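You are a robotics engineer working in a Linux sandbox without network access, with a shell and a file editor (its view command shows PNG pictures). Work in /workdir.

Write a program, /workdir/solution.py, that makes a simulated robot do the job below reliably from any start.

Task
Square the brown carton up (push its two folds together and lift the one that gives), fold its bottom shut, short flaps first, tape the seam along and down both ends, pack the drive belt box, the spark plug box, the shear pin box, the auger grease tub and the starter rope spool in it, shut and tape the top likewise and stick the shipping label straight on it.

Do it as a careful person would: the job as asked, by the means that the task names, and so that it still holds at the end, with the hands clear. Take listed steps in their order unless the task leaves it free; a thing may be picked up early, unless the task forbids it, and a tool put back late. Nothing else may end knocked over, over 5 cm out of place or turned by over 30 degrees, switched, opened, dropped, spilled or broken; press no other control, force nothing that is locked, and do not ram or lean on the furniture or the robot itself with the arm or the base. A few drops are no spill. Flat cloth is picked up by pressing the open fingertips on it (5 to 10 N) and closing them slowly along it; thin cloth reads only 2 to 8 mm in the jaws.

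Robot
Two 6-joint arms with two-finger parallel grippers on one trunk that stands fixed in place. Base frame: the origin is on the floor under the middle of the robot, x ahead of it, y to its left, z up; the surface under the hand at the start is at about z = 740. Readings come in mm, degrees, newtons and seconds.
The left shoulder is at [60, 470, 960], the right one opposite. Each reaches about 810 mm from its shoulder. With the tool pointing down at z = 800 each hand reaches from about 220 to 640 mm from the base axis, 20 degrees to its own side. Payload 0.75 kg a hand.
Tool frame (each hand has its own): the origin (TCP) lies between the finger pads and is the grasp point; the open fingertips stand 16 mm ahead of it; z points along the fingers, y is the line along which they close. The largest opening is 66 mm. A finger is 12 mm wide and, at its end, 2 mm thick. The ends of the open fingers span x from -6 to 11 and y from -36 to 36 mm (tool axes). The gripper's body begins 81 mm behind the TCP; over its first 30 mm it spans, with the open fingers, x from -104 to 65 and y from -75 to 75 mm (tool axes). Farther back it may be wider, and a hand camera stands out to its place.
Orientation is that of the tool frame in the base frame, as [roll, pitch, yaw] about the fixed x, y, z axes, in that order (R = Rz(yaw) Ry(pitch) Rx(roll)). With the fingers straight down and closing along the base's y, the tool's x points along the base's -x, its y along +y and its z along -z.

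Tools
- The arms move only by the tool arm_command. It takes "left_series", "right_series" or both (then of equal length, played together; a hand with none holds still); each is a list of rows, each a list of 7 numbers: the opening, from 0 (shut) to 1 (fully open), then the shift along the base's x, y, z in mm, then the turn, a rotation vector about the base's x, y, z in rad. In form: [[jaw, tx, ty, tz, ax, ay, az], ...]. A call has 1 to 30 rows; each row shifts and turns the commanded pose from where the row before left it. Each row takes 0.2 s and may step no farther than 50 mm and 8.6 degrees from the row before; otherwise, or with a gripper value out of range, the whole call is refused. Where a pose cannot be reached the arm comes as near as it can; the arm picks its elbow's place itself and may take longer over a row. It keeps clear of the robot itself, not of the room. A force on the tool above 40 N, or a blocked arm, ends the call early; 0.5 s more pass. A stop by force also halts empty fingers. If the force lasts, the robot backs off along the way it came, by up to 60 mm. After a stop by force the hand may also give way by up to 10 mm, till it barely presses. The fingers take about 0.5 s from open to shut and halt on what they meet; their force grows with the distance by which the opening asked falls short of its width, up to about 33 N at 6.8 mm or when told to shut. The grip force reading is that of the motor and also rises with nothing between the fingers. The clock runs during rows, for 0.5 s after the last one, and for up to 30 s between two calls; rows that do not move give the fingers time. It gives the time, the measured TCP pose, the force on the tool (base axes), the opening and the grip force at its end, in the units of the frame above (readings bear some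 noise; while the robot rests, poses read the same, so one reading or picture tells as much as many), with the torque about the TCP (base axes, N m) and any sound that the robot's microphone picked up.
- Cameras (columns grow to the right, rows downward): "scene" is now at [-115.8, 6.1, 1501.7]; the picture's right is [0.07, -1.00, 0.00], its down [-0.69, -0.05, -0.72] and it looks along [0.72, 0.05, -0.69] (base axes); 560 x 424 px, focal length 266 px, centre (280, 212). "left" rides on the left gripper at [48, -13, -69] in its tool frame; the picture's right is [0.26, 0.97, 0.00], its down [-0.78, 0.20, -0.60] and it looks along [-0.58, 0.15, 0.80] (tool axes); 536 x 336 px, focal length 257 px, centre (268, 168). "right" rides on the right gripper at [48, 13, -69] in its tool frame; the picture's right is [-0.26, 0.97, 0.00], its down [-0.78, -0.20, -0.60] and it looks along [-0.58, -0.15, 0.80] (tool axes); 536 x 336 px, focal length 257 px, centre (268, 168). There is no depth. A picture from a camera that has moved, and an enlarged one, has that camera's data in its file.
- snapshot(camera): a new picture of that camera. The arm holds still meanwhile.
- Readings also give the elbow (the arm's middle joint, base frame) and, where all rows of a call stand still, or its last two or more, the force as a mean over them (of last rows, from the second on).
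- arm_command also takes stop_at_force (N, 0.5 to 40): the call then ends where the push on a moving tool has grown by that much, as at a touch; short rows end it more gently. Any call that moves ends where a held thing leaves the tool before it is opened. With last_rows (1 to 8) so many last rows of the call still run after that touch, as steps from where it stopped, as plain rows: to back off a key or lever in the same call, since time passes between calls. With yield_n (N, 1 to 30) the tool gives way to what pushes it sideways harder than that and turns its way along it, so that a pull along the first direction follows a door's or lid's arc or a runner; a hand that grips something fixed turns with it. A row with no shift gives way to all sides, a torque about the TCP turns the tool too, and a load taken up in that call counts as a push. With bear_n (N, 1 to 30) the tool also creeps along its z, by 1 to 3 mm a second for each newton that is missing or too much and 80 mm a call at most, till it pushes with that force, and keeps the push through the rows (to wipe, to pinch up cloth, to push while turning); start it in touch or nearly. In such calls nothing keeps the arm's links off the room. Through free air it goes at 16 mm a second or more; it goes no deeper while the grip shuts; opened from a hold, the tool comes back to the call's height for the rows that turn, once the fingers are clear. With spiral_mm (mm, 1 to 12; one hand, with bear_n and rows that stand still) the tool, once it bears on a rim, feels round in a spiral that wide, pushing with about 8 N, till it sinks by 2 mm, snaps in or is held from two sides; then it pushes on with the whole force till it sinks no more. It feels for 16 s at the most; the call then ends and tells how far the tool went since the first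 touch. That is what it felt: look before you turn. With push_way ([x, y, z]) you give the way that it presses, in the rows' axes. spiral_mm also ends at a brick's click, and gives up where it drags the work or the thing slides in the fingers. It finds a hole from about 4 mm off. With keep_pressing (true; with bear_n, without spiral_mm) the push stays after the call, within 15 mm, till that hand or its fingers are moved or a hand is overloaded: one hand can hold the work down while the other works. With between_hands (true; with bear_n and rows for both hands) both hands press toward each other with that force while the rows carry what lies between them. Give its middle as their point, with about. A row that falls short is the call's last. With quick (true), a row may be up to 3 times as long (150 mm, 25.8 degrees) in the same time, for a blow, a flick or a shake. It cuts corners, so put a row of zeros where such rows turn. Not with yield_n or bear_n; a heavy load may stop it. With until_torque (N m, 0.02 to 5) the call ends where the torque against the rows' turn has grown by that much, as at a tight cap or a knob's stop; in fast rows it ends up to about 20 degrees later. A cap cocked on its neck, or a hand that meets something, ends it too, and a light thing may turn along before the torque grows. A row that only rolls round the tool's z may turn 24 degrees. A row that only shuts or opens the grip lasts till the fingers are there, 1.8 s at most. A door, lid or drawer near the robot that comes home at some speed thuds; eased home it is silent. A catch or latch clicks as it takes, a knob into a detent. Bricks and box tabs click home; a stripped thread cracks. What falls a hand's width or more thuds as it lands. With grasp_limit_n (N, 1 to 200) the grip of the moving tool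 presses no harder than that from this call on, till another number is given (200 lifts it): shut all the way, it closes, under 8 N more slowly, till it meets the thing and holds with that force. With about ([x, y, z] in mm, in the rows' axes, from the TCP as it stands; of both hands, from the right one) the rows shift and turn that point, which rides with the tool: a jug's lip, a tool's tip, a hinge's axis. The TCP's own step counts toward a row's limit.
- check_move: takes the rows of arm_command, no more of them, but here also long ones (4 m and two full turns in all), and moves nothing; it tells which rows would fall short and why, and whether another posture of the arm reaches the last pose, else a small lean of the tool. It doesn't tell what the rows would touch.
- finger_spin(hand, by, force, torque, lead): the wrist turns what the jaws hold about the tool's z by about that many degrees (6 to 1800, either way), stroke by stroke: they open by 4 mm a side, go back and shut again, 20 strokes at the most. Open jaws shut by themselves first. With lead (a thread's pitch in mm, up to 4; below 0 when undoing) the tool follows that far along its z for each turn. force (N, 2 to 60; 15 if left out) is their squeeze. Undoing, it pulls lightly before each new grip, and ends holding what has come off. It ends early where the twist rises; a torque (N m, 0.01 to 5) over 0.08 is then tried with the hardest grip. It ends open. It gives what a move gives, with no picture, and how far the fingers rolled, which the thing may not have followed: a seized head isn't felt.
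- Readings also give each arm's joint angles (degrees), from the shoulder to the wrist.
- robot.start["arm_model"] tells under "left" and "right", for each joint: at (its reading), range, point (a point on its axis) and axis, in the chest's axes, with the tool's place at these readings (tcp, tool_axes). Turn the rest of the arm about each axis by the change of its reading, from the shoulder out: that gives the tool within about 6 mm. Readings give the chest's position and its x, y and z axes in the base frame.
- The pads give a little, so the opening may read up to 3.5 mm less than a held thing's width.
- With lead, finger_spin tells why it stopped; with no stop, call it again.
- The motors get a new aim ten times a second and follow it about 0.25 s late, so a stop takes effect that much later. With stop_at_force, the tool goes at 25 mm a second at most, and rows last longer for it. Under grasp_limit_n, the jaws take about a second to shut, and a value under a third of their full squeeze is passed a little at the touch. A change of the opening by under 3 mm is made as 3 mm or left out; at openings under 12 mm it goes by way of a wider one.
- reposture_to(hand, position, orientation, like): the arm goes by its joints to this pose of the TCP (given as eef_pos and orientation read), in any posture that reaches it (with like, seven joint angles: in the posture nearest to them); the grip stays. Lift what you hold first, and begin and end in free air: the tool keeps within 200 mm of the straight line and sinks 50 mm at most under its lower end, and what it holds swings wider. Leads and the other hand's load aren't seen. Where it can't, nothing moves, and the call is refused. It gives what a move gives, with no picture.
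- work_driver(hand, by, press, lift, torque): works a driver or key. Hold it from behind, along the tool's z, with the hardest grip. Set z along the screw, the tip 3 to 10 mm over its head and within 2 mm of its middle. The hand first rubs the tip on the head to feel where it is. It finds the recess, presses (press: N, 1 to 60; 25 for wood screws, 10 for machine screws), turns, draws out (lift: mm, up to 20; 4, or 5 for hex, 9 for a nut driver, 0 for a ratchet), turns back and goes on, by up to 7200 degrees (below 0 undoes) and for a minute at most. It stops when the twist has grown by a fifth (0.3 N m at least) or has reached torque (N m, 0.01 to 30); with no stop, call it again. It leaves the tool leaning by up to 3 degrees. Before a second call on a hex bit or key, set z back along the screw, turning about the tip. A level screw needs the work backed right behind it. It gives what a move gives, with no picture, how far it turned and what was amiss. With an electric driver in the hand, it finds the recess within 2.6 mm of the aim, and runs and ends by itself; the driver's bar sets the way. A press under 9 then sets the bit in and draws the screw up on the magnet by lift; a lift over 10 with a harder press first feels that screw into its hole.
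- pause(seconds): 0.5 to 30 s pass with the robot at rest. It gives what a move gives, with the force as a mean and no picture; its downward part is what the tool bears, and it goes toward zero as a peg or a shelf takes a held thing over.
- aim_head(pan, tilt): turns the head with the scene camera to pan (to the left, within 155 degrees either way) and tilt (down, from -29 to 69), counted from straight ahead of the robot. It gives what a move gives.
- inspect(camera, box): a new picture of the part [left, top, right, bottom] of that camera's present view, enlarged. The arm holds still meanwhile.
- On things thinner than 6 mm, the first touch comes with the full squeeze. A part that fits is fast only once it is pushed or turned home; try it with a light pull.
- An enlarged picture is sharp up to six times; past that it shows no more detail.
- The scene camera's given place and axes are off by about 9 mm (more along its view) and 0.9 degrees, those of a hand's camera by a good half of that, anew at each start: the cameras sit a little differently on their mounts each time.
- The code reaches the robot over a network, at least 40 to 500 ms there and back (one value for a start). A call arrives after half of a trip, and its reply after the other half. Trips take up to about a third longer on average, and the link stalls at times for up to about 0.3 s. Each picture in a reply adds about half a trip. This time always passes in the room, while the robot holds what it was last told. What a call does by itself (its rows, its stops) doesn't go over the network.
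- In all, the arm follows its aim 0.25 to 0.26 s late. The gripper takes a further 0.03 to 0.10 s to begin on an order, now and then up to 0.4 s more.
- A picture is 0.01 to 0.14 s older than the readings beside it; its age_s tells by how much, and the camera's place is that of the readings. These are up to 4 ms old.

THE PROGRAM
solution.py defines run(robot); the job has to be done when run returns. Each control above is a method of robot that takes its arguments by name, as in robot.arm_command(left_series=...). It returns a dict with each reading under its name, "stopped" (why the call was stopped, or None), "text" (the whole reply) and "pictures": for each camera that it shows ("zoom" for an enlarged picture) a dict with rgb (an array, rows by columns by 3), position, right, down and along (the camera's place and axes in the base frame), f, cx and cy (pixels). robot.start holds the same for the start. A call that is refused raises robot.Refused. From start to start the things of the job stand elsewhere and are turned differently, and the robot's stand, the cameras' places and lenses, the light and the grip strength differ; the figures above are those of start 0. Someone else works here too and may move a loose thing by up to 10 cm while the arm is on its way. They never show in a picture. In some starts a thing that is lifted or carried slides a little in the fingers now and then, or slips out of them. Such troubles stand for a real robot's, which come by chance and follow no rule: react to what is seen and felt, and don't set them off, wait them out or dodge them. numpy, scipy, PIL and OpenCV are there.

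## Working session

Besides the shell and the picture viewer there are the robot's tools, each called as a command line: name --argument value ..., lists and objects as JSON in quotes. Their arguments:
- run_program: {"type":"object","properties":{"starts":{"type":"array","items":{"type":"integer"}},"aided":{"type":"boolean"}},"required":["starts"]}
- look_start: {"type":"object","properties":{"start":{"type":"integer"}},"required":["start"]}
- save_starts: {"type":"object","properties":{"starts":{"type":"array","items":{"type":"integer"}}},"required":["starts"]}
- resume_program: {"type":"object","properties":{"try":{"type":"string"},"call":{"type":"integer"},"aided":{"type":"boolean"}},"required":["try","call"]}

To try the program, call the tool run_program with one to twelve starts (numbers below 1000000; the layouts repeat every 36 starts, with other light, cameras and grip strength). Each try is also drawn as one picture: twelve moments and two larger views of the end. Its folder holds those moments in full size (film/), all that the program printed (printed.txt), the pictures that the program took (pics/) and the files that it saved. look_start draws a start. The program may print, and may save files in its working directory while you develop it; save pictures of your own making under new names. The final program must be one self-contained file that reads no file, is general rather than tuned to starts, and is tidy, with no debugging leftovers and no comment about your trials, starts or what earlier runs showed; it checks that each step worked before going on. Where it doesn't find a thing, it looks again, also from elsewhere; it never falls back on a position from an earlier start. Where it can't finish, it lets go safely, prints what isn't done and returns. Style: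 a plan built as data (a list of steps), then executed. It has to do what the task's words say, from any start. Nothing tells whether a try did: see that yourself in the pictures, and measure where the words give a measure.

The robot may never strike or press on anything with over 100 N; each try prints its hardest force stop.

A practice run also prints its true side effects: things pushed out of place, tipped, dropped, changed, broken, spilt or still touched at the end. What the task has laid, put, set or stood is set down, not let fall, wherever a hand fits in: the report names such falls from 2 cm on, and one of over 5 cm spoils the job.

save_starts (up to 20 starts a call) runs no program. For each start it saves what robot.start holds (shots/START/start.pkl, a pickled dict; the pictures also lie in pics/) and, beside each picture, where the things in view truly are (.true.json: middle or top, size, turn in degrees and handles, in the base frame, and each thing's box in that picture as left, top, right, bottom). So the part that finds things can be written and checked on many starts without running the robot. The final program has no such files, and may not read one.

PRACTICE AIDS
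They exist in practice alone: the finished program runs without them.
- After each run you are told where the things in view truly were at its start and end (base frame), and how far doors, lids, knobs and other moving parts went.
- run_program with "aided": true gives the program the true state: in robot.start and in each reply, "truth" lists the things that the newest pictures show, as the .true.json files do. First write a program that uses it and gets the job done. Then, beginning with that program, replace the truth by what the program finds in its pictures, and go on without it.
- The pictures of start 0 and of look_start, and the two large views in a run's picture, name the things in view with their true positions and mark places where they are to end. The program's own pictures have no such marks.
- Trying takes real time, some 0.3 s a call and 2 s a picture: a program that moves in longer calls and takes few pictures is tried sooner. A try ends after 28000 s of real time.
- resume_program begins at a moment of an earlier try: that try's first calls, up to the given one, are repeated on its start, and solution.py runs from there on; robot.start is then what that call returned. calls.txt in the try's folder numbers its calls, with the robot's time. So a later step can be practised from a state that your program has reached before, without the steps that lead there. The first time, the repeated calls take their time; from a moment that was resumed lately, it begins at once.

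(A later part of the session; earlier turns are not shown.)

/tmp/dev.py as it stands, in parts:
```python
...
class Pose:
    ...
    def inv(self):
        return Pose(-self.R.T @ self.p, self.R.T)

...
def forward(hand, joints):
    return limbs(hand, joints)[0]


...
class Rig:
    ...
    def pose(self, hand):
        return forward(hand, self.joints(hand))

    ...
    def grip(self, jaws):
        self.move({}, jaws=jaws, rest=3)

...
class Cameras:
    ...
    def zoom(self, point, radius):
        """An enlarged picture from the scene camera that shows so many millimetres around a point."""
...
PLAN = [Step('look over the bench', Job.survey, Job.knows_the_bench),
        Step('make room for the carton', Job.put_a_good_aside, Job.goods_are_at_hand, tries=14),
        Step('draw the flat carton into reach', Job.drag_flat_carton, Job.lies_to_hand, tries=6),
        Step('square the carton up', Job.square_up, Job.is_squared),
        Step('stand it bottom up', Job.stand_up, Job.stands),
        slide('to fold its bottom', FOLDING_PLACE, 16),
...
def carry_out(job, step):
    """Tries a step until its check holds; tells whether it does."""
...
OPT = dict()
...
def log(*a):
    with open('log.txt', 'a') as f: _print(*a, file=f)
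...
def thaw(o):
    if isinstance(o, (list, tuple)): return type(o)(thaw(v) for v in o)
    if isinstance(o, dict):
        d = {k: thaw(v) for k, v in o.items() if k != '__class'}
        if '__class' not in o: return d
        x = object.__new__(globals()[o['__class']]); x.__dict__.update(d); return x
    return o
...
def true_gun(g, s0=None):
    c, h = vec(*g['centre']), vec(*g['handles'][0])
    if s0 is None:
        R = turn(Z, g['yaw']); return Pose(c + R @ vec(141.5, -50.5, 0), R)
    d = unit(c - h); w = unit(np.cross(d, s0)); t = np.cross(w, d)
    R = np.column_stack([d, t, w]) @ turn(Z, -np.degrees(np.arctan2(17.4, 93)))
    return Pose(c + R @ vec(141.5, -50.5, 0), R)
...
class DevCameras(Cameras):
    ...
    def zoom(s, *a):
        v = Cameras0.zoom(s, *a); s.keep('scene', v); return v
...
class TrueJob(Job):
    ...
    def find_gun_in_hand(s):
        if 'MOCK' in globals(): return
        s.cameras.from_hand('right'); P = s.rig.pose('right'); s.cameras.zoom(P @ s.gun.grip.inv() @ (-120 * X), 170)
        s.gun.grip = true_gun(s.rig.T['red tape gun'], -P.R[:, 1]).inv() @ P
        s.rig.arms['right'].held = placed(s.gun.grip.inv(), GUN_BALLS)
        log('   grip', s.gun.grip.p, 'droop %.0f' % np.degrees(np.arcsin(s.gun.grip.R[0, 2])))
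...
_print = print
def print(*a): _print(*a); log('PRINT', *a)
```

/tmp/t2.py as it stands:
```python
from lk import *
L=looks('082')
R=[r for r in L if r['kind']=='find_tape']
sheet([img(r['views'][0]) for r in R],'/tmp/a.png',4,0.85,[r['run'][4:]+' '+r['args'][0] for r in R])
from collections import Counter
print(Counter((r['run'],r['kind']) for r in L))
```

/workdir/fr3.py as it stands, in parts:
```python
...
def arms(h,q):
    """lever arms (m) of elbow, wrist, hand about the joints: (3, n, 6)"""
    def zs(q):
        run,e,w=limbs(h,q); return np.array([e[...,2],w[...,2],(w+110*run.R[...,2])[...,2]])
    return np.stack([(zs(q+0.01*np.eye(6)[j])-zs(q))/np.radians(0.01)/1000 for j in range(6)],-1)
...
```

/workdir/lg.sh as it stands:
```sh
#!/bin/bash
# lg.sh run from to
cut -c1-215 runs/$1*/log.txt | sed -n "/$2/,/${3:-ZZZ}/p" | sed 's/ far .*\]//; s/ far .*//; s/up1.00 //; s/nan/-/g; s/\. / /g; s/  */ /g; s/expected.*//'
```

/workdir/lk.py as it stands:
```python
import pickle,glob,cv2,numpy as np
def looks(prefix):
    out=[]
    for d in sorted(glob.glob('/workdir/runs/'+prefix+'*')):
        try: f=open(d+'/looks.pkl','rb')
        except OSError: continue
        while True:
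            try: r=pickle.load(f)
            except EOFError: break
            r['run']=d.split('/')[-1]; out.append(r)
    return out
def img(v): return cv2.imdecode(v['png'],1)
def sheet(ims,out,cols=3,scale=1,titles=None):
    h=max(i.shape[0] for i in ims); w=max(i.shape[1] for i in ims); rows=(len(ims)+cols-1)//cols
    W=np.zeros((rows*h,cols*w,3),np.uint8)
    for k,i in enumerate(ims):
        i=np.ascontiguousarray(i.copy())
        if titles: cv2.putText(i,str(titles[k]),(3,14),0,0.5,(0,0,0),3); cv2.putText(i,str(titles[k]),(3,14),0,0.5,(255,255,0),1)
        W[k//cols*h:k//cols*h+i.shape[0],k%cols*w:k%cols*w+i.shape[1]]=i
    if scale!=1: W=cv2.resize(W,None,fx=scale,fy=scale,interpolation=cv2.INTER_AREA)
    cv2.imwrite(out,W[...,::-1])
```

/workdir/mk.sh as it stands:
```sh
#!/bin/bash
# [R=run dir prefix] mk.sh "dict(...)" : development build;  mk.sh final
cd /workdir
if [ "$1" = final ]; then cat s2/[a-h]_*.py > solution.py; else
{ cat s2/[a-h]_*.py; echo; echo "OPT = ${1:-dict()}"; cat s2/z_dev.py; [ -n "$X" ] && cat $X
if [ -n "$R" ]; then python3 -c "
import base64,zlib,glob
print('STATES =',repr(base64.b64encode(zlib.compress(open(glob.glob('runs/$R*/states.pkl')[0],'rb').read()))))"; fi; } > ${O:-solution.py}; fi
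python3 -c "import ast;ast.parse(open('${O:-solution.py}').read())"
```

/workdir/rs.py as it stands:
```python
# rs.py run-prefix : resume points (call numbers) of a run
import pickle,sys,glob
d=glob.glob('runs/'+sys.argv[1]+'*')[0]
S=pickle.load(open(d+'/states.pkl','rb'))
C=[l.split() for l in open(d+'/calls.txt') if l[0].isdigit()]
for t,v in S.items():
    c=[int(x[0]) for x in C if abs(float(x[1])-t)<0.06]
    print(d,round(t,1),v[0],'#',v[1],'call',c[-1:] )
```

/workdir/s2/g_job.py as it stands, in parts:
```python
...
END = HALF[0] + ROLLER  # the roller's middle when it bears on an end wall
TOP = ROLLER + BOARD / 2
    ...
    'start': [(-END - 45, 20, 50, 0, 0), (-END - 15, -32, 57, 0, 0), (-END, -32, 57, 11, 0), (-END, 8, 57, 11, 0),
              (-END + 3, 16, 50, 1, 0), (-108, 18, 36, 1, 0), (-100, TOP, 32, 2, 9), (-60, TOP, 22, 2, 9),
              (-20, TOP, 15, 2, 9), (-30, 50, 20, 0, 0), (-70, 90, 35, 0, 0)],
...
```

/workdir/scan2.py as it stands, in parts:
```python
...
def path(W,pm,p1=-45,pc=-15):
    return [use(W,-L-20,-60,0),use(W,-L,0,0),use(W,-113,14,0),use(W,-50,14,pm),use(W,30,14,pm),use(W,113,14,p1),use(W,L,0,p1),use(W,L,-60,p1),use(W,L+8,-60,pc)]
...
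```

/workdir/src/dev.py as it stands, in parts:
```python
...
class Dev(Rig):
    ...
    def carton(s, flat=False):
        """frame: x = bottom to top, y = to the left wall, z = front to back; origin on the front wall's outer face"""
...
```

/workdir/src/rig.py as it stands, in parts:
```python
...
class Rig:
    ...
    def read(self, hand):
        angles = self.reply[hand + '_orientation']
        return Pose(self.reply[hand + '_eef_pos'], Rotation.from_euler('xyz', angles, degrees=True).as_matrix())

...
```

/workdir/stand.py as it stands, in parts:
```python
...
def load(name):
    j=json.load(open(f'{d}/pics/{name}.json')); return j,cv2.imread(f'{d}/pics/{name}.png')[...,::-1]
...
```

```bash
cd /workdir && echo $PYTHONPATH; PYTHONPATH=$PYTHONPATH:/workdir python3 /tmp/t2.py
```

```text
Counter({('082_start5', 'has_moved'): 35, ('082_start22', 'has_moved'): 34, ('082_start22', 'find_carton'): 28, ('082_start5', 'find_carton'): 27, ('082_start12', 'has_moved'): 23, ('082_start30', 'has_moved'): 23, ('082_start5', 'find_goods'): 20, ('082_start12', 'find_carton'): 17, ('082_start22', 'find_goods'): 16, ('082_start30', 'find_carton'): 16, ('082_start30', 'find_goods'): 14, ('082_start12', 'find_goods'): 12, ('082_start22', 'find_gun'): 4, ('082_start22', 'find_tape'): 4, ('082_start5', 'find_gun'): 4, ('082_start5', 'find_tape'): 4, ('082_start12', 'find_gun'): 2, ('082_start12', 'find_tape'): 2, ('082_start22', 'find_gun_in_hand'): 2, ('082_start22', 'find_label'): 2, ('082_start30', 'find_gun'): 2, ('082_start30', 'find_tape'): 2, ('082_start5', 'find_gun_in_hand'): 2, ('082_start5', 'find_label'): 2, ('082_start12', 'find_everything'): 1, ('082_start12', 'find_gun_in_hand'): 1, ('082_start22', 'find_everything'): 1, ('082_start22', 'find_feeder'): 1, ('082_start22',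 'label_is_in_hand'): 1, ('082_start30', 'find_everything'): 1, ('082_start30', 'find_gun_in_hand'): 1, ('082_start5', 'find_everything'): 1, ('082_start5', 'find_feeder'): 1, ('082_start5', 'label_is_in_hand'): 1})
```

View /tmp/a.png

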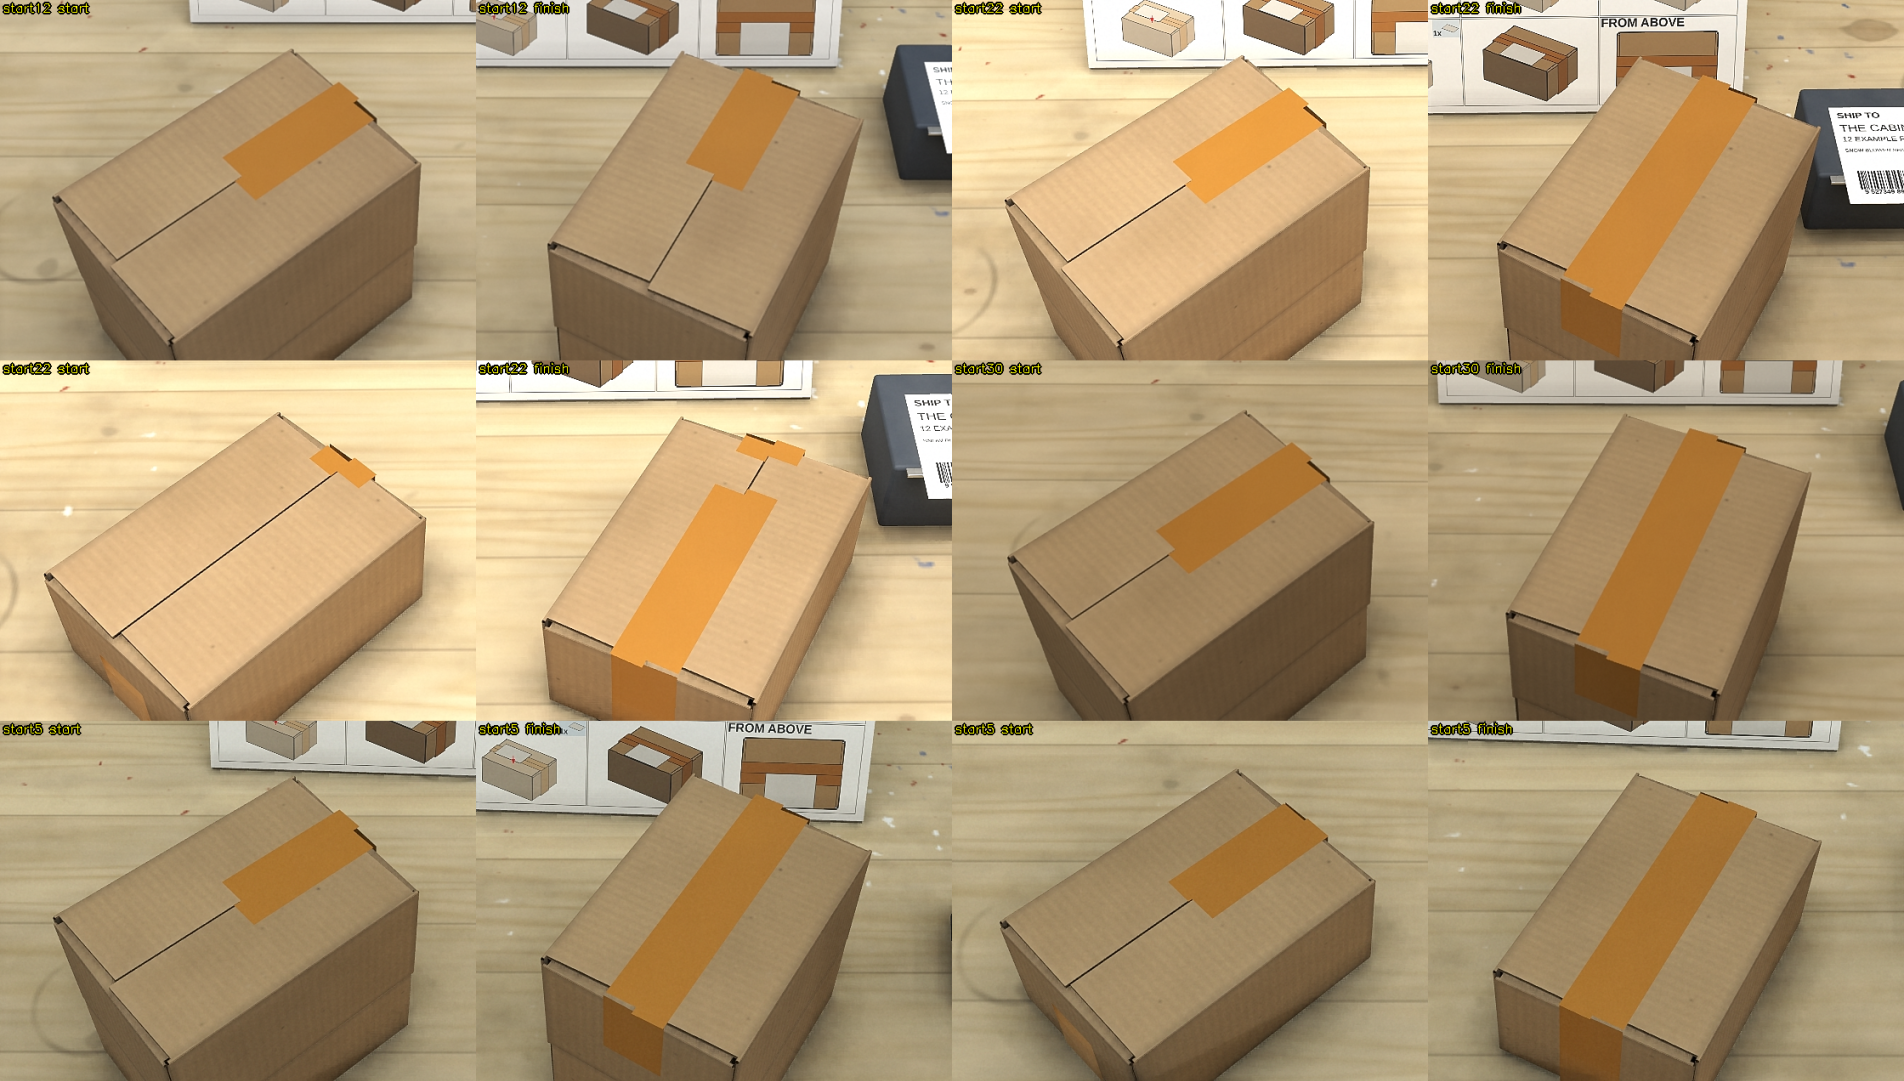

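```bash
cd /workdir && ./lg.sh 082_start12 "take the tape gun" "turn the carton over" | head -80; cat runs/082_start12/printed.txt
```

```text
== 11 take the tape gun #213 t368 real 466
 gun [424.0, -466.0, 769.0] 10.0 0
 #215 |r 373 -493 834 e 1 -1 1 F 1 0 2 w50 || 345 93 917 m133 t87 fl [89 50 89 48.] 
 #218 |r 373 -491 753 e 0 2 0 F 2 0 2 w50 
 #219 |r 373 -493 752 e 0 -1 -1 F 0 0 2 w50 
 #220 |r 373 -493 752 e 0 0 0 F -2 0 2 w22 
 #221 |r 440 -481 991 e 1 0 3 F 0 1 -7 w22 
 #222 |r 357 -444 1023 e 1 0 -1 F 4 1 -2 w22 
 grip [-210.5 31 -8.9] droop 43
== 12 tape the bottom from one end #224 t387 real 494
 #225 |l 313 129 993 e -2 2 -8 F 0 2 2 w66 || 345 93 917 m133 t87 fl [89 50 89 48.] 
 #226 |l 317 123 1004 e 2 -3 3 F 0 -1 -3 w66 
 #227 |l 314 127 1001 e -1 0 0 F 4 -5 0 w66 
 #229 |l 314 125 930 e 0 -2 10 F -1 1 11 w65 || 344 93 917 m133 t87 fl [90 80 90 82.] 
 #230 |l 314 125 922 e -1 1 -8 F 5 -7 27 w65 || 343 93 917 m133 t87 fl [90 90 90 90.] 
 #231 |r 594 -145 1040 e 1 0 -1 F -8 -2 -5 w22 || 344 93 917 m133 t87 fl [90 90 90 90.] 
 #232 |r 579 -132 965 e -1 -1 -2 F 1 0 -3 w22 
 #233 |r 567 -116 968 e -3 3 1 F 13 -4 -5 w22 rip
 #234 |r 565 -113 1009 e -5 7 2 F 3 -4 -8 w22 rip
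 #235 |r 561 -106 1042 e 0 3 5 F 1 -1 -7 w22 
 #236 |r 530 -74 1082 e 0 2 5 F 1 0 -6 w22 
 #237 |r 515 -60 1073 e -2 3 -10 F 3 2 -2 w22 rip
 #238 |r 468 -9 1097 e -3 3 -7 F -2 -2 -4 w22 
 #239 |r 428 37 1108 e -1 4 -7 F -3 -6 -2 w22 rip, rip
 #240 |r 448 15 1145 e 2 1 2 F -1 0 -7 w22 
 #241 |r 503 -47 1154 e 0 -1 2 F -7 -4 -8 w22 snap
 #242 |r 356 -441 1024 e 0 3 0 F 4 0 -3 w22 
 #243 |l 316 129 991 e 1 2 -10 F 0 -1 -4 w66 || 342 97 917 m132 t87 fl [90 90 90 90.] 
 #244 |l 355 444 1026 e -1 0 2 F 2 0 -2 w66 || 342 98 917 m133 t87 fl [90 90 - 90.] 
 carton 342 98 917 m133 t87 fl [90 90 - 90.] 
== 13 slide the carton into reach to finish taping its bottom #246 t429 real 572
 #247 |l 325 254 901 e -1 0 0 F 0 0 1 w66 
 #249 |l 326 223 852 e 1 0 0 F -3 1 3 w66 
 #250 |l 336 25 851 e -1 1 0 F -2 4 1 w66 || 388 -69 917 m153 t87 fl [90 90 - 90.] 
 #251 |l 319 76 900 e 1 0 -2 F 3 -3 -3 w66 || 388 -70 917 m153 t87 fl [90 90 - 90.] 
 #252 |l 357 442 1027 e 1 -3 3 F 0 0 -3 w66 || 389 -70 917 m153 t87 fl [90 90 90 -] 
 carton 389 -70 917 m153 t87 fl [90 90 90 -] 
== 14 tape the bottom to the other end #253 t447 real 596
 #254 |l 434 5 994 e -1 2 0 F -5 3 -1 w0 || 388 -70 917 m153 t87 fl [90 90 90 90.] 
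 #256 |l 440 -37 924 e 0 -2 4 F 1 0 5 w0 || 388 -70 917 m153 t87 fl [90 90 90 90.] 
 #257 |l 438 -37 924 e -2 0 -1 F 1 -1 28 w0 || 388 -70 917 m153 t87 fl [90 90 90 90.] 
 #258 |r 473 -88 1187 e 3 0 1 F -6 -4 -8 w22 
 #259 |r 471 -88 1183 e 1 0 -3 F 8 4 0 w22 
 #260 |r 469 -89 1187 e -1 0 0 F 8 5 1 w22 
 #261 |r 470 -88 1135 e 0 0 0 F 7 4 -1 w22 
 #262 |r 467 -86 1131 e 1 1 2 F 6 1 15 w22 || 389 -70 917 m153 t87 fl [90 90 90 90.] 
 #263 |r 388 -51 1133 e -4 -2 2 F 4 4 6 w22 
 #264 |r 308 -7 1128 e -2 0 0 F 0 -1 10 w22 
 #265 |r 226 36 1108 e -1 2 -5 F 1 -4 1 w22 
 #266 |r 219 38 1138 e -1 -1 6 F 0 -2 -6 w22 
 #267 |r 156 72 1099 e -1 1 -5 F 1 -7 -6 w22 || 388 -70 917 m153 t87 fl [90 90 90 90.] 
 #268 |r 138 79 1044 e 1 -1 -3 F 0 0 -2 w22 
 #269 |r 166 69 1049 e 16 -5 3 F -6 10 -4 w23 
 #270 |r 170 67 1028 e 20 -7 0 F -6 4 -2 w23 
 #271 |r 171 67 1011 e 21 -7 0 F -6 4 -1 w23 
 #272 |r 150 76 1033 e 0 1 4 F -1 1 -7 w23 
 #273 |r 185 58 1099 e 0 1 1 F 0 1 -6 w23 
 #274 |r 214 40 1160 e 0 -1 0 F 0 1 -8 w23 
 #275 |r 260 18 1205 e 0 0 1 F 0 0 -7 w23 || 389 -70 917 m153 t87 fl [90 90 90 90.] 
 #276 |r 357 -443 1022 e 0 1 -2 F 5 1 -3 w22 || 388 -70 917 m153 t87 fl [90 90 90 90.] 
 #277 |l 435 6 987 e 0 3 -7 F 5 -5 -1 w0 
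 #278 |l 357 442 1025 e 0 -2 1 F 6 0 0 w0 || 389 -70 917 m153 t87 fl [90 90 90 -] 
 carton 389 -70 917 m153 t87 fl [90 90 90 -] 
== 15 put the tape gun back #280 t501 real 668
 #281 |r 454 -479 988 e 1 0 0 F -5 1 -6 w22 || 389 -70 917 m153 t87 fl [- 90 90 -] 
 #282 |r 386 -489 820 e 1 1 2 F -1 0 2 w22 
 #283 |r 372 -494 752 e -1 -1 -1 F 1 -2 5 w22 
 #284 |r 371 -493 750 e -1 0 -2 F 1 -1 1 w50 
 #285 |r 375 -492 864 e 2 0 1 F 0 1 -3 w50 
 #286 |r 356 -444 1024 e -1 0 0 F 1 0 -3 w50 || 389 -70 917 m153 t87 fl [90 90 90 -] 
 gun [428.0, -467.0, 769.0] 10.0 0
== 16 turn the carton over #287 t521 real 686
Trouble as I pack the spark plug box: reposture_to was refused: it found no way there; nothing moved.
Trouble as I pack the spark plug box: it has been moved.
CRASH in pack the spark plug box se.backed(50).shifted(30 * Z)]})
    ~~~~~~~~~~~~~^^^^^^^^^^^^^^^^^^^^^^^^^^^^^^^^^^^^^^^^^^^^^^^^^^^^^^^^^^^^^^^^^^^^^^^^^^^^
  File "solution.py", line 407, in move
    raise Stuck(f'the {h} hand cannot reach {np.round(run.p[-1])}')
<run_path>.Stuck: the left hand cannot reach [ 380.  444. 1196.]
```

```bash
cd /workdir && cat > /tmp/t1.py <<'E'
import sys,pickle
sys.path.insert(0,'/tmp')
from dev import *
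import dev
def show(run,title,which=0):
    H=pickle.load(open(f'/workdir/runs/{run}/hist.pkl','rb'))
    S=pickle.load(open(f'/workdir/runs/{run}/states.pkl','rb'))
    st=[v for v in S.values() if v[0][0]==title][which]
    B=thaw(st[2]); arms=thaw(st[3]); C=B['carton']; grip=B['gun'].grip
    dev._print(run,title,'grip',grip.p,'droop %.0f' % np.degrees(np.arcsin(grip.R[0, 2])))
    for n,name,tag,r in H:
        if tag==title and n>=st[1] and n<st[1]+30 and name=='arm_command':
            q=np.delete(r['right_joint angles'],2)+arms['right'].offset
            P=forward('right',q); G=C.rim.inv()@P@grip.inv()
            t={x['name']:x for x in r.get('truth',[])}
            s=''
            if 'red tape gun' in t:
                g=t['red tape gun']
                Gw=true_gun(g,-P.R[:,1]); Gt=C.rim.inv()@Gw; gg=Gw.inv()@P
                s=f"true {Gt.p} lean {np.degrees(np.arctan2(Gt.R[0,0],-Gt.R[2,0])):.0f} grip {gg.p} droop {np.degrees(np.arcsin(gg.R[0,2])):.0f}"
            if abs(G.p[1])<50: dev._print(n,'roller',G.p,'lean %.0f'%np.degrees(np.arctan2(G.R[0,0],-G.R[2,0])),s,r.get('heard'), r['right_width'])
if __name__=='__main__':
  for a in sys.argv[1:]:
    run,title=a.split(':'); show(run,title)
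E
python3 /tmp/t1.py "082_start12:tape the bottom from one end" "082_start12:tape the bottom to the other end" "082_start30:tape the bottom to the other end" "082_start22:tape the top to the other end"
```

```text
082_start12 tape the bottom from one end grip [-210.5   31.    -8.9] droop 43
231 roller [-173.2    0.5   16.5] lean 49 true [-174.7   -0.7   17.9] lean 49 grip [-208.4   30.6  -10.8] droop 44 None 21.6
232 roller [-140.2    1.4  -33.5] lean 57 true [-141.9    1.8  -33.9] lean 57 grip [-209.    30.8  -11.2] droop 43 None 21.6
233 roller [-122.6    2.3  -34.6] lean 56 true [-125.3    2.6  -36.4] lean 55 grip [-208.7   31.8  -10.6] droop 43 rip 21.9
234 roller [-120.     3.1    3.2] lean 55 true [-125.7    2.4   -3.6] lean 52 grip [-208.2   32.3  -10.7] droop 43 rip 21.9
235 roller [-120.6   -2.4   19.6] lean 50 true [-126.8   -4.1   13.7] lean 47 grip [-208.1   32.1  -11. ] droop 44 None 21.9
236 roller [-105.2   -2.4   23.4] lean 36 true [-113.    -4.5   19.4] lean 34 grip [-207.9   30.8  -10.3] droop 44 None 21.9
237 roller [-90.7   2.9   9.5] lean 34 true [-87.7  -0.9  14.3] lean 35 grip [-208.7   31.6  -10.6] droop 44 rip 21.9
238 roller [-52.4   3.9  10.1] lean 23 true [-48.9   1.6  14.5] lean 24 grip [-208.4   30.9   -9.9] droop 44 None 21.9
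239 roller [-10.    1.3   9. ] lean 17 true [-5.9 -1.2 13.9] lean 18 grip [-207.7   31.    -9.9] droop 44 rip, rip 21.9
240 roller [-28.2  -2.6  52.4] lean 21 true [-26.1  -5.9  57. ] lean 22 grip [-207.5   30.4  -10.1] droop 44 None 21.9
241 roller [-71.8  -0.6  91.8] lean 35 true [-70.4  -2.4  94.7] lean 36 grip [-209.3   30.7  -10.1] droop 44 snap 21.6
082_start12 tape the bottom to the other end grip [-210.5   31.    -8.9] droop 43
258 roller [-52.4  -0.9  70.6] lean 0 true [-50.  -23.1  70.3] lean 0 grip [-211.    32.5  -11.6] droop 50 None 21.6
259 roller [-50.4   0.8  66.7] lean 0 true [-48.2 -22.1  66.2] lean 0 grip [-210.9   32.9  -12. ] droop 50 None 21.6
260 roller [-50.3   0.5  70. ] lean -0 true [-46.9 -20.2  70.2] lean 0 grip [-210.6   32.   -12.5] droop 49 None 21.6
261 roller [-49.7  -0.7  18.9] lean 0 true [-47.9 -24.   18.3] lean 0 grip [-211.4   32.5  -12.4] droop 50 None 21.6
262 roller [-43.7  -2.2  15. ] lean 0 true [-39.3 -22.7  15.2] lean 1 grip [-210.9   32.6  -12.2] droop 49 None 21.6
263 roller [22.4  3.3 15.3] lean -5 true [ 26.7 -18.8  15.5] lean -4 grip [-210.3   33.   -12. ] droop 50 None 21.6
264 roller [54.9  2.  14.5] lean -22 true [ 56.8 -17.2  14.9] lean -22 grip [-209.4   32.7  -10.7] droop 49 None 21.6
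265 roller [101.9   1.8  11.6] lean -35 true [100.6 -18.5  14.2] lean -37 grip [-208.4   32.6  -10. ] droop 49 None 21.9
266 roller [111.5  -0.3  40.8] lean -35 true [113.1 -19.1  40.1] lean -35 grip [-210.3   32.2  -10.8] droop 48 None 21.6
267 roller [144.8   1.2  24.8] lean -48 true [147.4 -20.2  25.1] lean -47 grip [-208.5   31.2  -10.3] droop 49 None 21.6
268 roller [137.7   1.7  -2.9] lean -58 true [139.2 -20.2  -3.5] lean -58 grip [-209.7   31.6  -10.1] droop 49 None 21.6
269 roller [112.2   1.8  -2.8] lean -57 true [126.5 -17.4 -16.8] lean -51 grip [-209.6   31.6  -10.3] droop 48 None 22.7
270 roller [109.4   2.8 -24.4] lean -56 true [127.5 -17.4 -42.3] lean -50 grip [-210.    31.6  -10. ] droop 48 None 23.0
271 roller [107.9   3.5 -41.8] lean -56 true [126.7 -15.7 -60.1] lean -50 grip [-209.6   32.4  -10.7] droop 48 None 23.2
272 roller [146.4  -2.4 -36.3] lean -50 true [167.  -20.3 -52. ] lean -43 grip [-210.1   31.9  -10.5] droop 48 None 23.2
273 roller [149.4  -0.7   1.3] lean -35 true [171.7 -19.4  -8.2] lean -29 grip [-210.2   32.   -10.2] droop 48 None 23.2
274 roller [148.2   2.2  50.1] lean -25 true [165.1 -16.7  44.8] lean -21 grip [-211.2   31.8  -10.8] droop 48 None 22.7
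275 roller [114.7  -0.9  90.8] lean -20 true [132.9 -18.7  86.4] lean -15 grip [-211.9   31.   -11.2] droop 48 None 22.7
082_start30 tape the bottom to the other end grip [-204.1   31.1   -6.2] droop 51
263 roller [-51.8  -2.2  70.7] lean 0 true [-45.3   1.   71.3] lean 1 grip [-204.4   32.9   -9.5] droop 51 None 21.6
264 roller [-49.6  -0.1  65.6] lean 0 true [-43.4   1.8  66.3] lean 1 grip [-204.1   33.1   -9.1] droop 51 None 21.6
265 roller [-51.6   0.3  71.1] lean -0 true [-46.    3.8  71.8] lean 1 grip [-204.1   32.4  -10.1] droop 51 None 21.6
266 roller [-50.3   2.7  19.7] lean -0 true [-42.8   5.6  20.3] lean 1 grip [-204.5   33.4   -9. ] droop 51 None 21.6
267 roller [-41.3  -3.2  11.8] lean 1 true [-34.1   0.8  13.8] lean 2 grip [-203.    34.    -9.2] droop 51 rip 21.8
268 roller [24.9  0.7 12.3] lean -4 true [32.1  6.2 13.7] lean -3 grip [-203.2   33.1   -9.2] droop 50 rip, rip 21.8
269 roller [58.8 -0.2 13.1] lean -21 true [66.   7.9 14.3] lean -19 grip [-201.4   33.1  -10.2] droop 50 rip, rip 21.6
270 roller [109.6  -3.4   9.3] lean -34 true [106.2   2.7  13.3] lean -36 grip [-201.9   32.1  -10.9] droop 50 rip, rip 22.1
271 roller [111.1  -3.3  39.6] lean -35 true [114.6   0.9  39.5] lean -35 grip [-202.4   32.2  -11.5] droop 51 None 21.6
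272 roller [145.5   0.7  26.9] lean -48 true [149.4   4.2  26. ] lean -47 grip [-202.2   31.6  -11.4] droop 51 None 21.6
273 roller [138.8   1.2  -2.6] lean -58 true [143.3   4.4  -4.5] lean -57 grip [-201.6   31.6  -12. ] droop 52 None 21.6
274 roller [108.8   3.5  -2.3] lean -57 true [125.3   7.5 -17.4] lean -51 grip [-203.    30.6  -11.2] droop 51 None 22.8
275 roller [107.4   5.4 -24.1] lean -57 true [125.7   8.1 -39.5] lean -50 grip [-202.1   30.9  -11.2] droop 51 rip 23.0
276 roller [107.7   5.4 -42. ] lean -57 true [126.3   8.2 -57.9] lean -50 grip [-202.3   31.3  -10.9] droop 51 None 23.0
277 roller [145.2   0.6 -40. ] lean -50 true [165.4   4.5 -53. ] lean -43 grip [-201.8   31.4  -11.6] droop 51 None 23.0
278 roller [148.   -1.1   1.5] lean -36 true [171.8   4.2  -7.9] lean -29 grip [-203.1   32.1  -11.4] droop 50 None 23.0
279 roller [150.6  -0.4  50.4] lean -25 true [173.7   2.8  46.3] lean -19 grip [-202.8   31.2  -11.3] droop 51 snap 23.0
280 roller [114.5  -0.1  90.1] lean -20 true [139.6   2.9  87.1] lean -14 grip [-203.3   31.8  -11.2] droop 51 None 23.0
082_start22 tape the top to the other end grip [-205.8   30.9   -6.2] droop 52
470 roller [-50.5  -3.7  69.8] lean 0 true [-48.7  -7.9  66.2] lean 1 grip [-209.2   30.8  -12.9] droop 55 None 21.6
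471 roller [-48.7   1.6  68.2] lean 0 true [-46.9  -1.6  64. ] lean 0 grip [-209.8   31.5  -13.2] droop 54 None 21.6
472 roller [-52.9   1.   20. ] lean -0 true [-52.2  -4.5  15.6] lean -0 grip [-209.7   31.8  -12.6] droop 55 None 21.6
473 roller [-38.2  -1.8  13. ] lean 1 true [-27.3   4.1  12.2] lean 4 grip [-208.5   31.9  -12. ] droop 51 rip 22.3
474 roller [22.1  3.  13.8] lean -5 true [24.  10.2 11.9] lean -5 grip [-207.8   31.6  -12. ] droop 51 rip, rip, rip 22.0
475 roller [55.8  0.4 14.1] lean -21 true [51.9 10.5 12. ] lean -22 grip [-209.    31.6  -12.1] droop 50 rip 22.0
476 roller [101.8   1.1  11.2] lean -35 true [93.4 11.  12.2] lean -38 grip [-209.1   31.9  -11.9] droop 50 rip, rip, rip 22.0
477 roller [111.5  -0.5  38. ] lean -35 true [109.8   2.8  35.3] lean -35 grip [-208.8   30.5  -12.2] droop 52 None 21.6
478 roller [142.7   0.1  25.7] lean -48 true [140.8   2.   23.2] lean -48 grip [-208.8   30.4  -11.7] droop 53 None 21.6
479 roller [140.5   1.2  -1.8] lean -58 true [138.5   3.5  -5.3] lean -57 grip [-209.5   30.5  -11.1] droop 52 None 21.6
480 roller [113.4   4.5  -3.9] lean -57 true [126.1   8.7 -23.8] lean -51 grip [-210.9   30.   -12.4] droop 51 rip 23.8
481 roller [106.6   5.5 -26.5] lean -58 true [131.8  25.6 -55.5] lean -47 grip [-211.2   32.1  -13. ] droop 46 rip, snap, rip 24.8
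482 roller [106.4   5.7 -43.8] lean -57 true [129.5  26.7 -70.6] lean -48 grip [-211.1   32.4  -12.8] droop 46 None 24.8
483 roller [142.5   2.8 -39.2] lean -51 true [161.7  20.  -59.7] lean -43 grip [-211.    31.   -13.1] droop 48 None 23.8
484 roller [151.8  -3.1   1.3] lean -35 true [171.7  16.4 -11.5] lean -28 grip [-210.9   30.5  -13.2] droop 48 None 23.4
485 roller [148.5  -0.6  50.7] lean -25 true [168.8   6.   40.8] lean -19 grip [-210.5   31.   -14.1] droop 51 snap 23.0
486 roller [115.9   0.3  90.6] lean -20 true [136.6   6.1  82.6] lean -14 grip [-210.6   30.5  -14.9] droop 52 None 23.0
```

```bash
cd /workdir && cat > /tmp/t2.py <<'E'
from lk import *
L=looks('082')
R=[r for r in L if r['kind']=='find_gun_in_hand']
sheet([img(r['views'][k]) for k in (0,1) for r in R[:4]],'/tmp/a.png',4,0.85,[r['run'][4:] for r in R[:4]]*2)
E
python3 /tmp/t2.py
```

```text
(no output)
```

View /tmp/a.png

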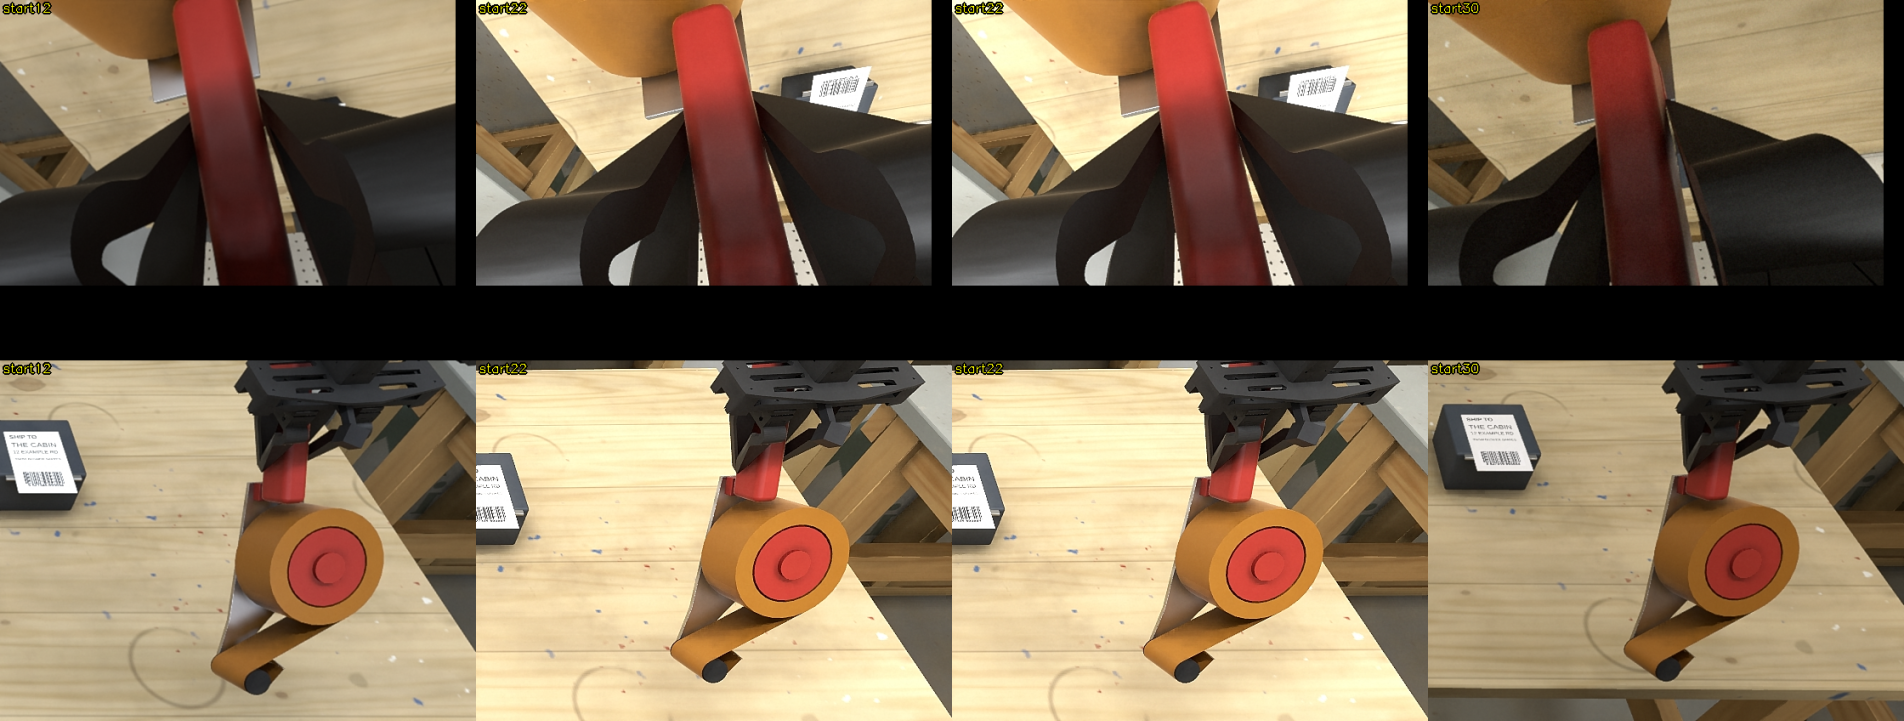

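```bash
cd /workdir && python3 - <<'E'
import re
p='s2/g_job.py'; s=open(p).read()
s=s.replace("(-END + 3, 16, 50, 1, 0), (-108, 18, 36, 1, 0), (-100, TOP, 32, 2, 9)","(-END + 3, 30, 50, 0, 0), (-97, 34, 36, 0, 0), (-100, TOP, 32, 2, 9)")
open(p,'w').write(s)
E
cat > x_look.py <<'E'
def experiment(job):
    rig = job.rig; move0 = rig.move
    @recorded
    def peek(s):
        P = s.rig.pose('right') @ s.gun.grip.inv()
        s.cameras.zoom(P @ (-60 * X), 170)
    def move(paths, *a, **k):
        move0(paths, *a, **k)
        if 'right' in paths and job.gun.grip is not None and abs((job.carton.rim.inv() @ rig.pose('right') @ job.gun.grip.inv()).p[1]) < 30 and job.rig.tag.startswith('tape'): peek(job)
    rig.move = move
    i = [p.title for p in PLAN].index(OPT['until'])
    for step in PLAN[i:i + 3]:
        job.rig.tag = step.title; log('==', step.title); job.find_gun_in_hand() if step.title.startswith('tape') else 0; carry_out(job, step)
E
python3 rs.py 082_start12 | grep -i tape; R=082_start12 X=x_look.py ./mk.sh "dict(until='tape the bottom from one end')"
```

```text
runs/082_start12 367.8 ('take the tape gun', 11) # 213 call [212]
runs/082_start12 386.9 ('tape the bottom from one end', 12) # 224 call [223]
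runs/082_start12 446.6 ('tape the bottom to the other end', 14) # 253 call [252]
runs/082_start12 500.8 ('put the tape gun back', 15) # 280 call [278]
```

resume_program --try "082_start12" --call 223 --aided true

```text
start 12: the program ran to its end; ended at 501 s after 84 calls; force stops 0; side effects: spares gun is still touched; picture: runs/083_start12/film.png
truly, at the start (base frame, mm): drive belt box middle [614.0, 325.0, 753.0], turned 156.0 degrees; brown carton inside top [532.0, -55.0, 818.0], turned 173.0 degrees; spark plug box middle [325.0, 185.0, 752.0], turned 154.0 degrees; shear pin box middle [417.0, 109.0, 754.0], turned -95.0 degrees; auger grease tub middle [420.0, 404.0, 758.0], turned 136.0 degrees; starter rope spool middle [387.0, 259.0, 755.0], turned 101.0 degrees; shipping label middle [565.0, -325.0, 815.0], turned -90.0 degrees; brown carton back wall middle [377.0, -80.0, 751.0], turned to 178.0 degrees (shut 90.0, open 0.0); brown carton back top flap middle [366.0, -168.0, 751.0], turned to 0.0 degrees (shut 90.0, open 0.0); brown carton back bottom flap middle [389.0, 8.0, 751.0], turned to 0.0 degrees (shut 90.0, open 0.0); brown carton front bottom flap middle [538.0, -11.0, 742.0], turned to 0.0 degrees (shut 90.0, open 0.0); brown carton front top flap middle [514.0, -187.0, 742.0], turned to 0.0 degrees (shut 90.0, open 0.0); brown carton left wall middle [561.0, -104.0, 748.0], turned to 2.0 degrees (shut 90.0, open 0.0); brown carton left bottom flap middle [572.0, -20.0, 748.0], turned to 0.0 degrees (shut 90.0, open 0.0); brown carton left top flap middle [550.0, -188.0, 748.0], turned to 0.0 degrees (shut 90.0, open 0.0)
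truly, at the end (base frame, mm): brown carton middle [427.0, -5.0, 866.0], turned 152.0 degrees; drive belt box middle [426.0, 543.0, 753.0], turned -169.0 degrees; brown carton inside top [391.0, -72.0, 911.0], turned 152.0 degrees; spark plug box middle [532.0, 453.0, 752.0], turned 178.0 degrees; shear pin box middle [289.0, 518.0, 754.0], turned 12.0 degrees; auger grease tub middle [420.0, 404.0, 758.0], turned 136.0 degrees; starter rope spool middle [562.0, 542.0, 755.0], turned 147.0 degrees; shipping label middle [565.0, -325.0, 815.0], turned -90.0 degrees; red tape gun middle [309.0, -464.0, 982.0], turned 178.0 degrees; brown carton back wall middle [349.0, -137.0, 866.0], turned to 92.6 degrees (shut 90.0, open 0.0); brown carton back bottom flap middle [367.0, -103.0, 917.0], turned to 90.1 degrees (shut 90.0, open 0.0); label feeder middle [591.0, -325.0, 777.0], turned -90.0 degrees; brown carton left bottom flap middle [454.0, -104.0, 913.0], turned to 90.0 degrees (shut 90.0, open 0.0); brown carton left wall middle [487.0, -123.0, 866.0], turned to 87.4 degrees (shut 90.0, open 0.0); brown carton back top flap middle [349.0, -137.0, 778.0], turned to 0.1 degrees (shut 90.0, open 0.0); brown carton right bottom flap middle [322.0, -38.0, 913.0], turned to 90.1 degrees (shut 90.0, open 0.0)
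truly, parts that move: brown carton back wall turns from 90 (shut) to 0 (open) degrees: 178 at the start, 45 to 178 on the way, 92.6 at the end; brown carton back top flap turns from 90 (shut) to 0 (open) degrees: 0 at the start, -1.5 to 3.9 on the way, 0.1 at the end; brown carton back bottom flap turns from 90 (shut) to 0 (open) degrees: 0 at the start, -40.6 to 90.3 on the way, 90.1 at the end; brown carton front bottom flap turns from 90 (shut) to 0 (open) degrees: 0 at the start, -40.1 to 90.3 on the way, 90.3 at the end; brown carton front top flap turns from 90 (shut) to 0 (open) degrees: 0 at the start, -1.9 to 3.7 on the way, 0.5 at the end; brown carton left wall turns from 90 (shut) to 0 (open) degrees: 2 at the start, 2 to 135 on the way, 87.4 at the end; brown carton left bottom flap turns from 90 (shut) to 0 (open) degrees: 0 at the start, 0 to 147.4 on the way, 90 at the end; brown carton left top flap turns from 90 (shut) to 0 (open) degrees: 0 at the start, 0 to 0 on the way, 0 at the end
```

```bash
cd /workdir && cat > /tmp/t2.py <<'E'
from lk import *
L=looks('083')
R=[r for r in L if r['kind'] in('peek','find_tape')]
print(len(R))
sheet([img(r['views'][0]) for r in R],'/tmp/a.png',6,0.57,[r['views'][0]['n'] for r in R])
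E
python3 /tmp/t2.py; ./lg.sh 083 "tape the bottom from" | grep -v "^ #... |l"
```

```text
27
== tape the bottom from one end
 grip [-210.5 31.3 -9.4] droop 43
 #233 |r 595 -145 1041 e 2 0 0 F -7 -2 -5 w22 
 #234 |r 579 -131 965 e -2 0 -2 F 1 0 -2 w22 
 #236 |r 568 -116 969 e -3 4 2 F 12 -4 -5 w22 || 343 93 917 m133 t87 fl [- 90 90 90.] rip
 #238 |r 566 -112 1008 e -5 8 1 F 4 -4 -8 w22 || 343 94 917 m133 t87 fl [- 90 90 90.] rip
 #240 |r 563 -108 1054 e 2 1 4 F 1 0 -7 w22 
 #242 |r 523 -69 1095 e 0 -1 1 F 1 0 -7 w22 || 343 93 917 m133 t87 fl [- 90 90 90.] 
 #244 |r 516 -60 1068 e -2 3 -15 F 2 0 7 w22 || 343 94 917 m133 t87 fl [90 90 90 90.] rip
 #246 |r 468 -10 1094 e -4 2 -10 F -1 -1 -5 w22 
 #248 |r 427 36 1105 e -3 3 -10 F -3 -6 -1 w22 || 343 94 917 m133 t87 fl [90 90 90 90.] rip, rip
 #250 |r 448 14 1140 e 1 0 -4 F -1 -1 -7 w22 
 #252 |r 503 -48 1155 e 0 -1 3 F -7 -4 -7 w22 snap
 #254 |r 356 -442 1023 e -1 3 -1 F 5 2 -3 w22 || 343 94 917 m133 t87 fl [- 90 90 90.] 
 carton 341 98 917 m133 t87 fl [90 90 - 90.] 
== slide the carton into reach to finish taping its bottom
 carton 388 -71 917 m152 t87 fl [90 90 90 -] 
== tape the bottom to the other end
 grip [-211.3 30.6 -10 ] droop 48
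 #273 |r 471 -89 1185 e 2 1 -1 F -6 -4 -10 w22 || 388 -71 917 m152 t87 fl [90 90 90 90.] 
 #274 |r 470 -90 1134 e 1 0 -1 F 8 5 -1 w22 
 #276 |r 465 -88 1130 e 1 0 1 F 2 0 11 w22 rip
 #278 |r 390 -51 1132 e -1 -2 0 F 5 3 6 w22 rip, rip
 #280 |r 311 -6 1126 e 1 -1 -2 F 0 -5 5 w22 rip, rip
 #282 |r 229 38 1107 e 0 1 -5 F 0 -6 -1 w22 rip, rip
 #284 |r 220 41 1133 e 0 0 1 F 0 -6 -7 w22 || 388 -70 917 m152 t87 fl [90 90 90 90.] 
 #286 |r 158 74 1103 e 0 -1 0 F 1 -7 -7 w22 
 #288 |r 140 84 1043 e 0 0 -3 F 0 0 -2 w22 
 #290 |r 168 73 1050 e 16 -5 4 F -7 10 -3 w23 rip
 #292 |r 172 71 1029 e 20 -7 1 F -6 4 -1 w23 || 388 -71 917 m152 t87 fl [90 90 90 90.] rip
 #294 |r 172 70 1011 e 20 -8 1 F -6 4 -1 w23 || 388 -70 917 m152 t87 fl [90 90 90 90.] 
 #296 |r 152 78 1033 e 0 1 5 F 0 0 -7 w23 || 388 -71 917 m152 t87 fl [90 90 90 90.] 
 #298 |r 186 61 1098 e 0 1 1 F -1 0 -7 w23 
 #300 |r 215 44 1160 e 0 -1 -1 F 0 1 -6 w23 || 388 -71 917 m152 t87 fl [- 90 90 90.] snap
 #302 |r 261 20 1203 e 0 0 -1 F -1 -2 -8 w23 || 388 -70 917 m152 t87 fl [90 90 90 90.] 
 #304 |r 357 -443 1024 e 1 2 0 F 5 1 -3 w22 || 388 -71 917 m152 t87 fl [90 90 90 90.] 
 carton 388 -71 917 m152 t87 fl [90 90 90 -] 
end #308 t501 real 178
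```

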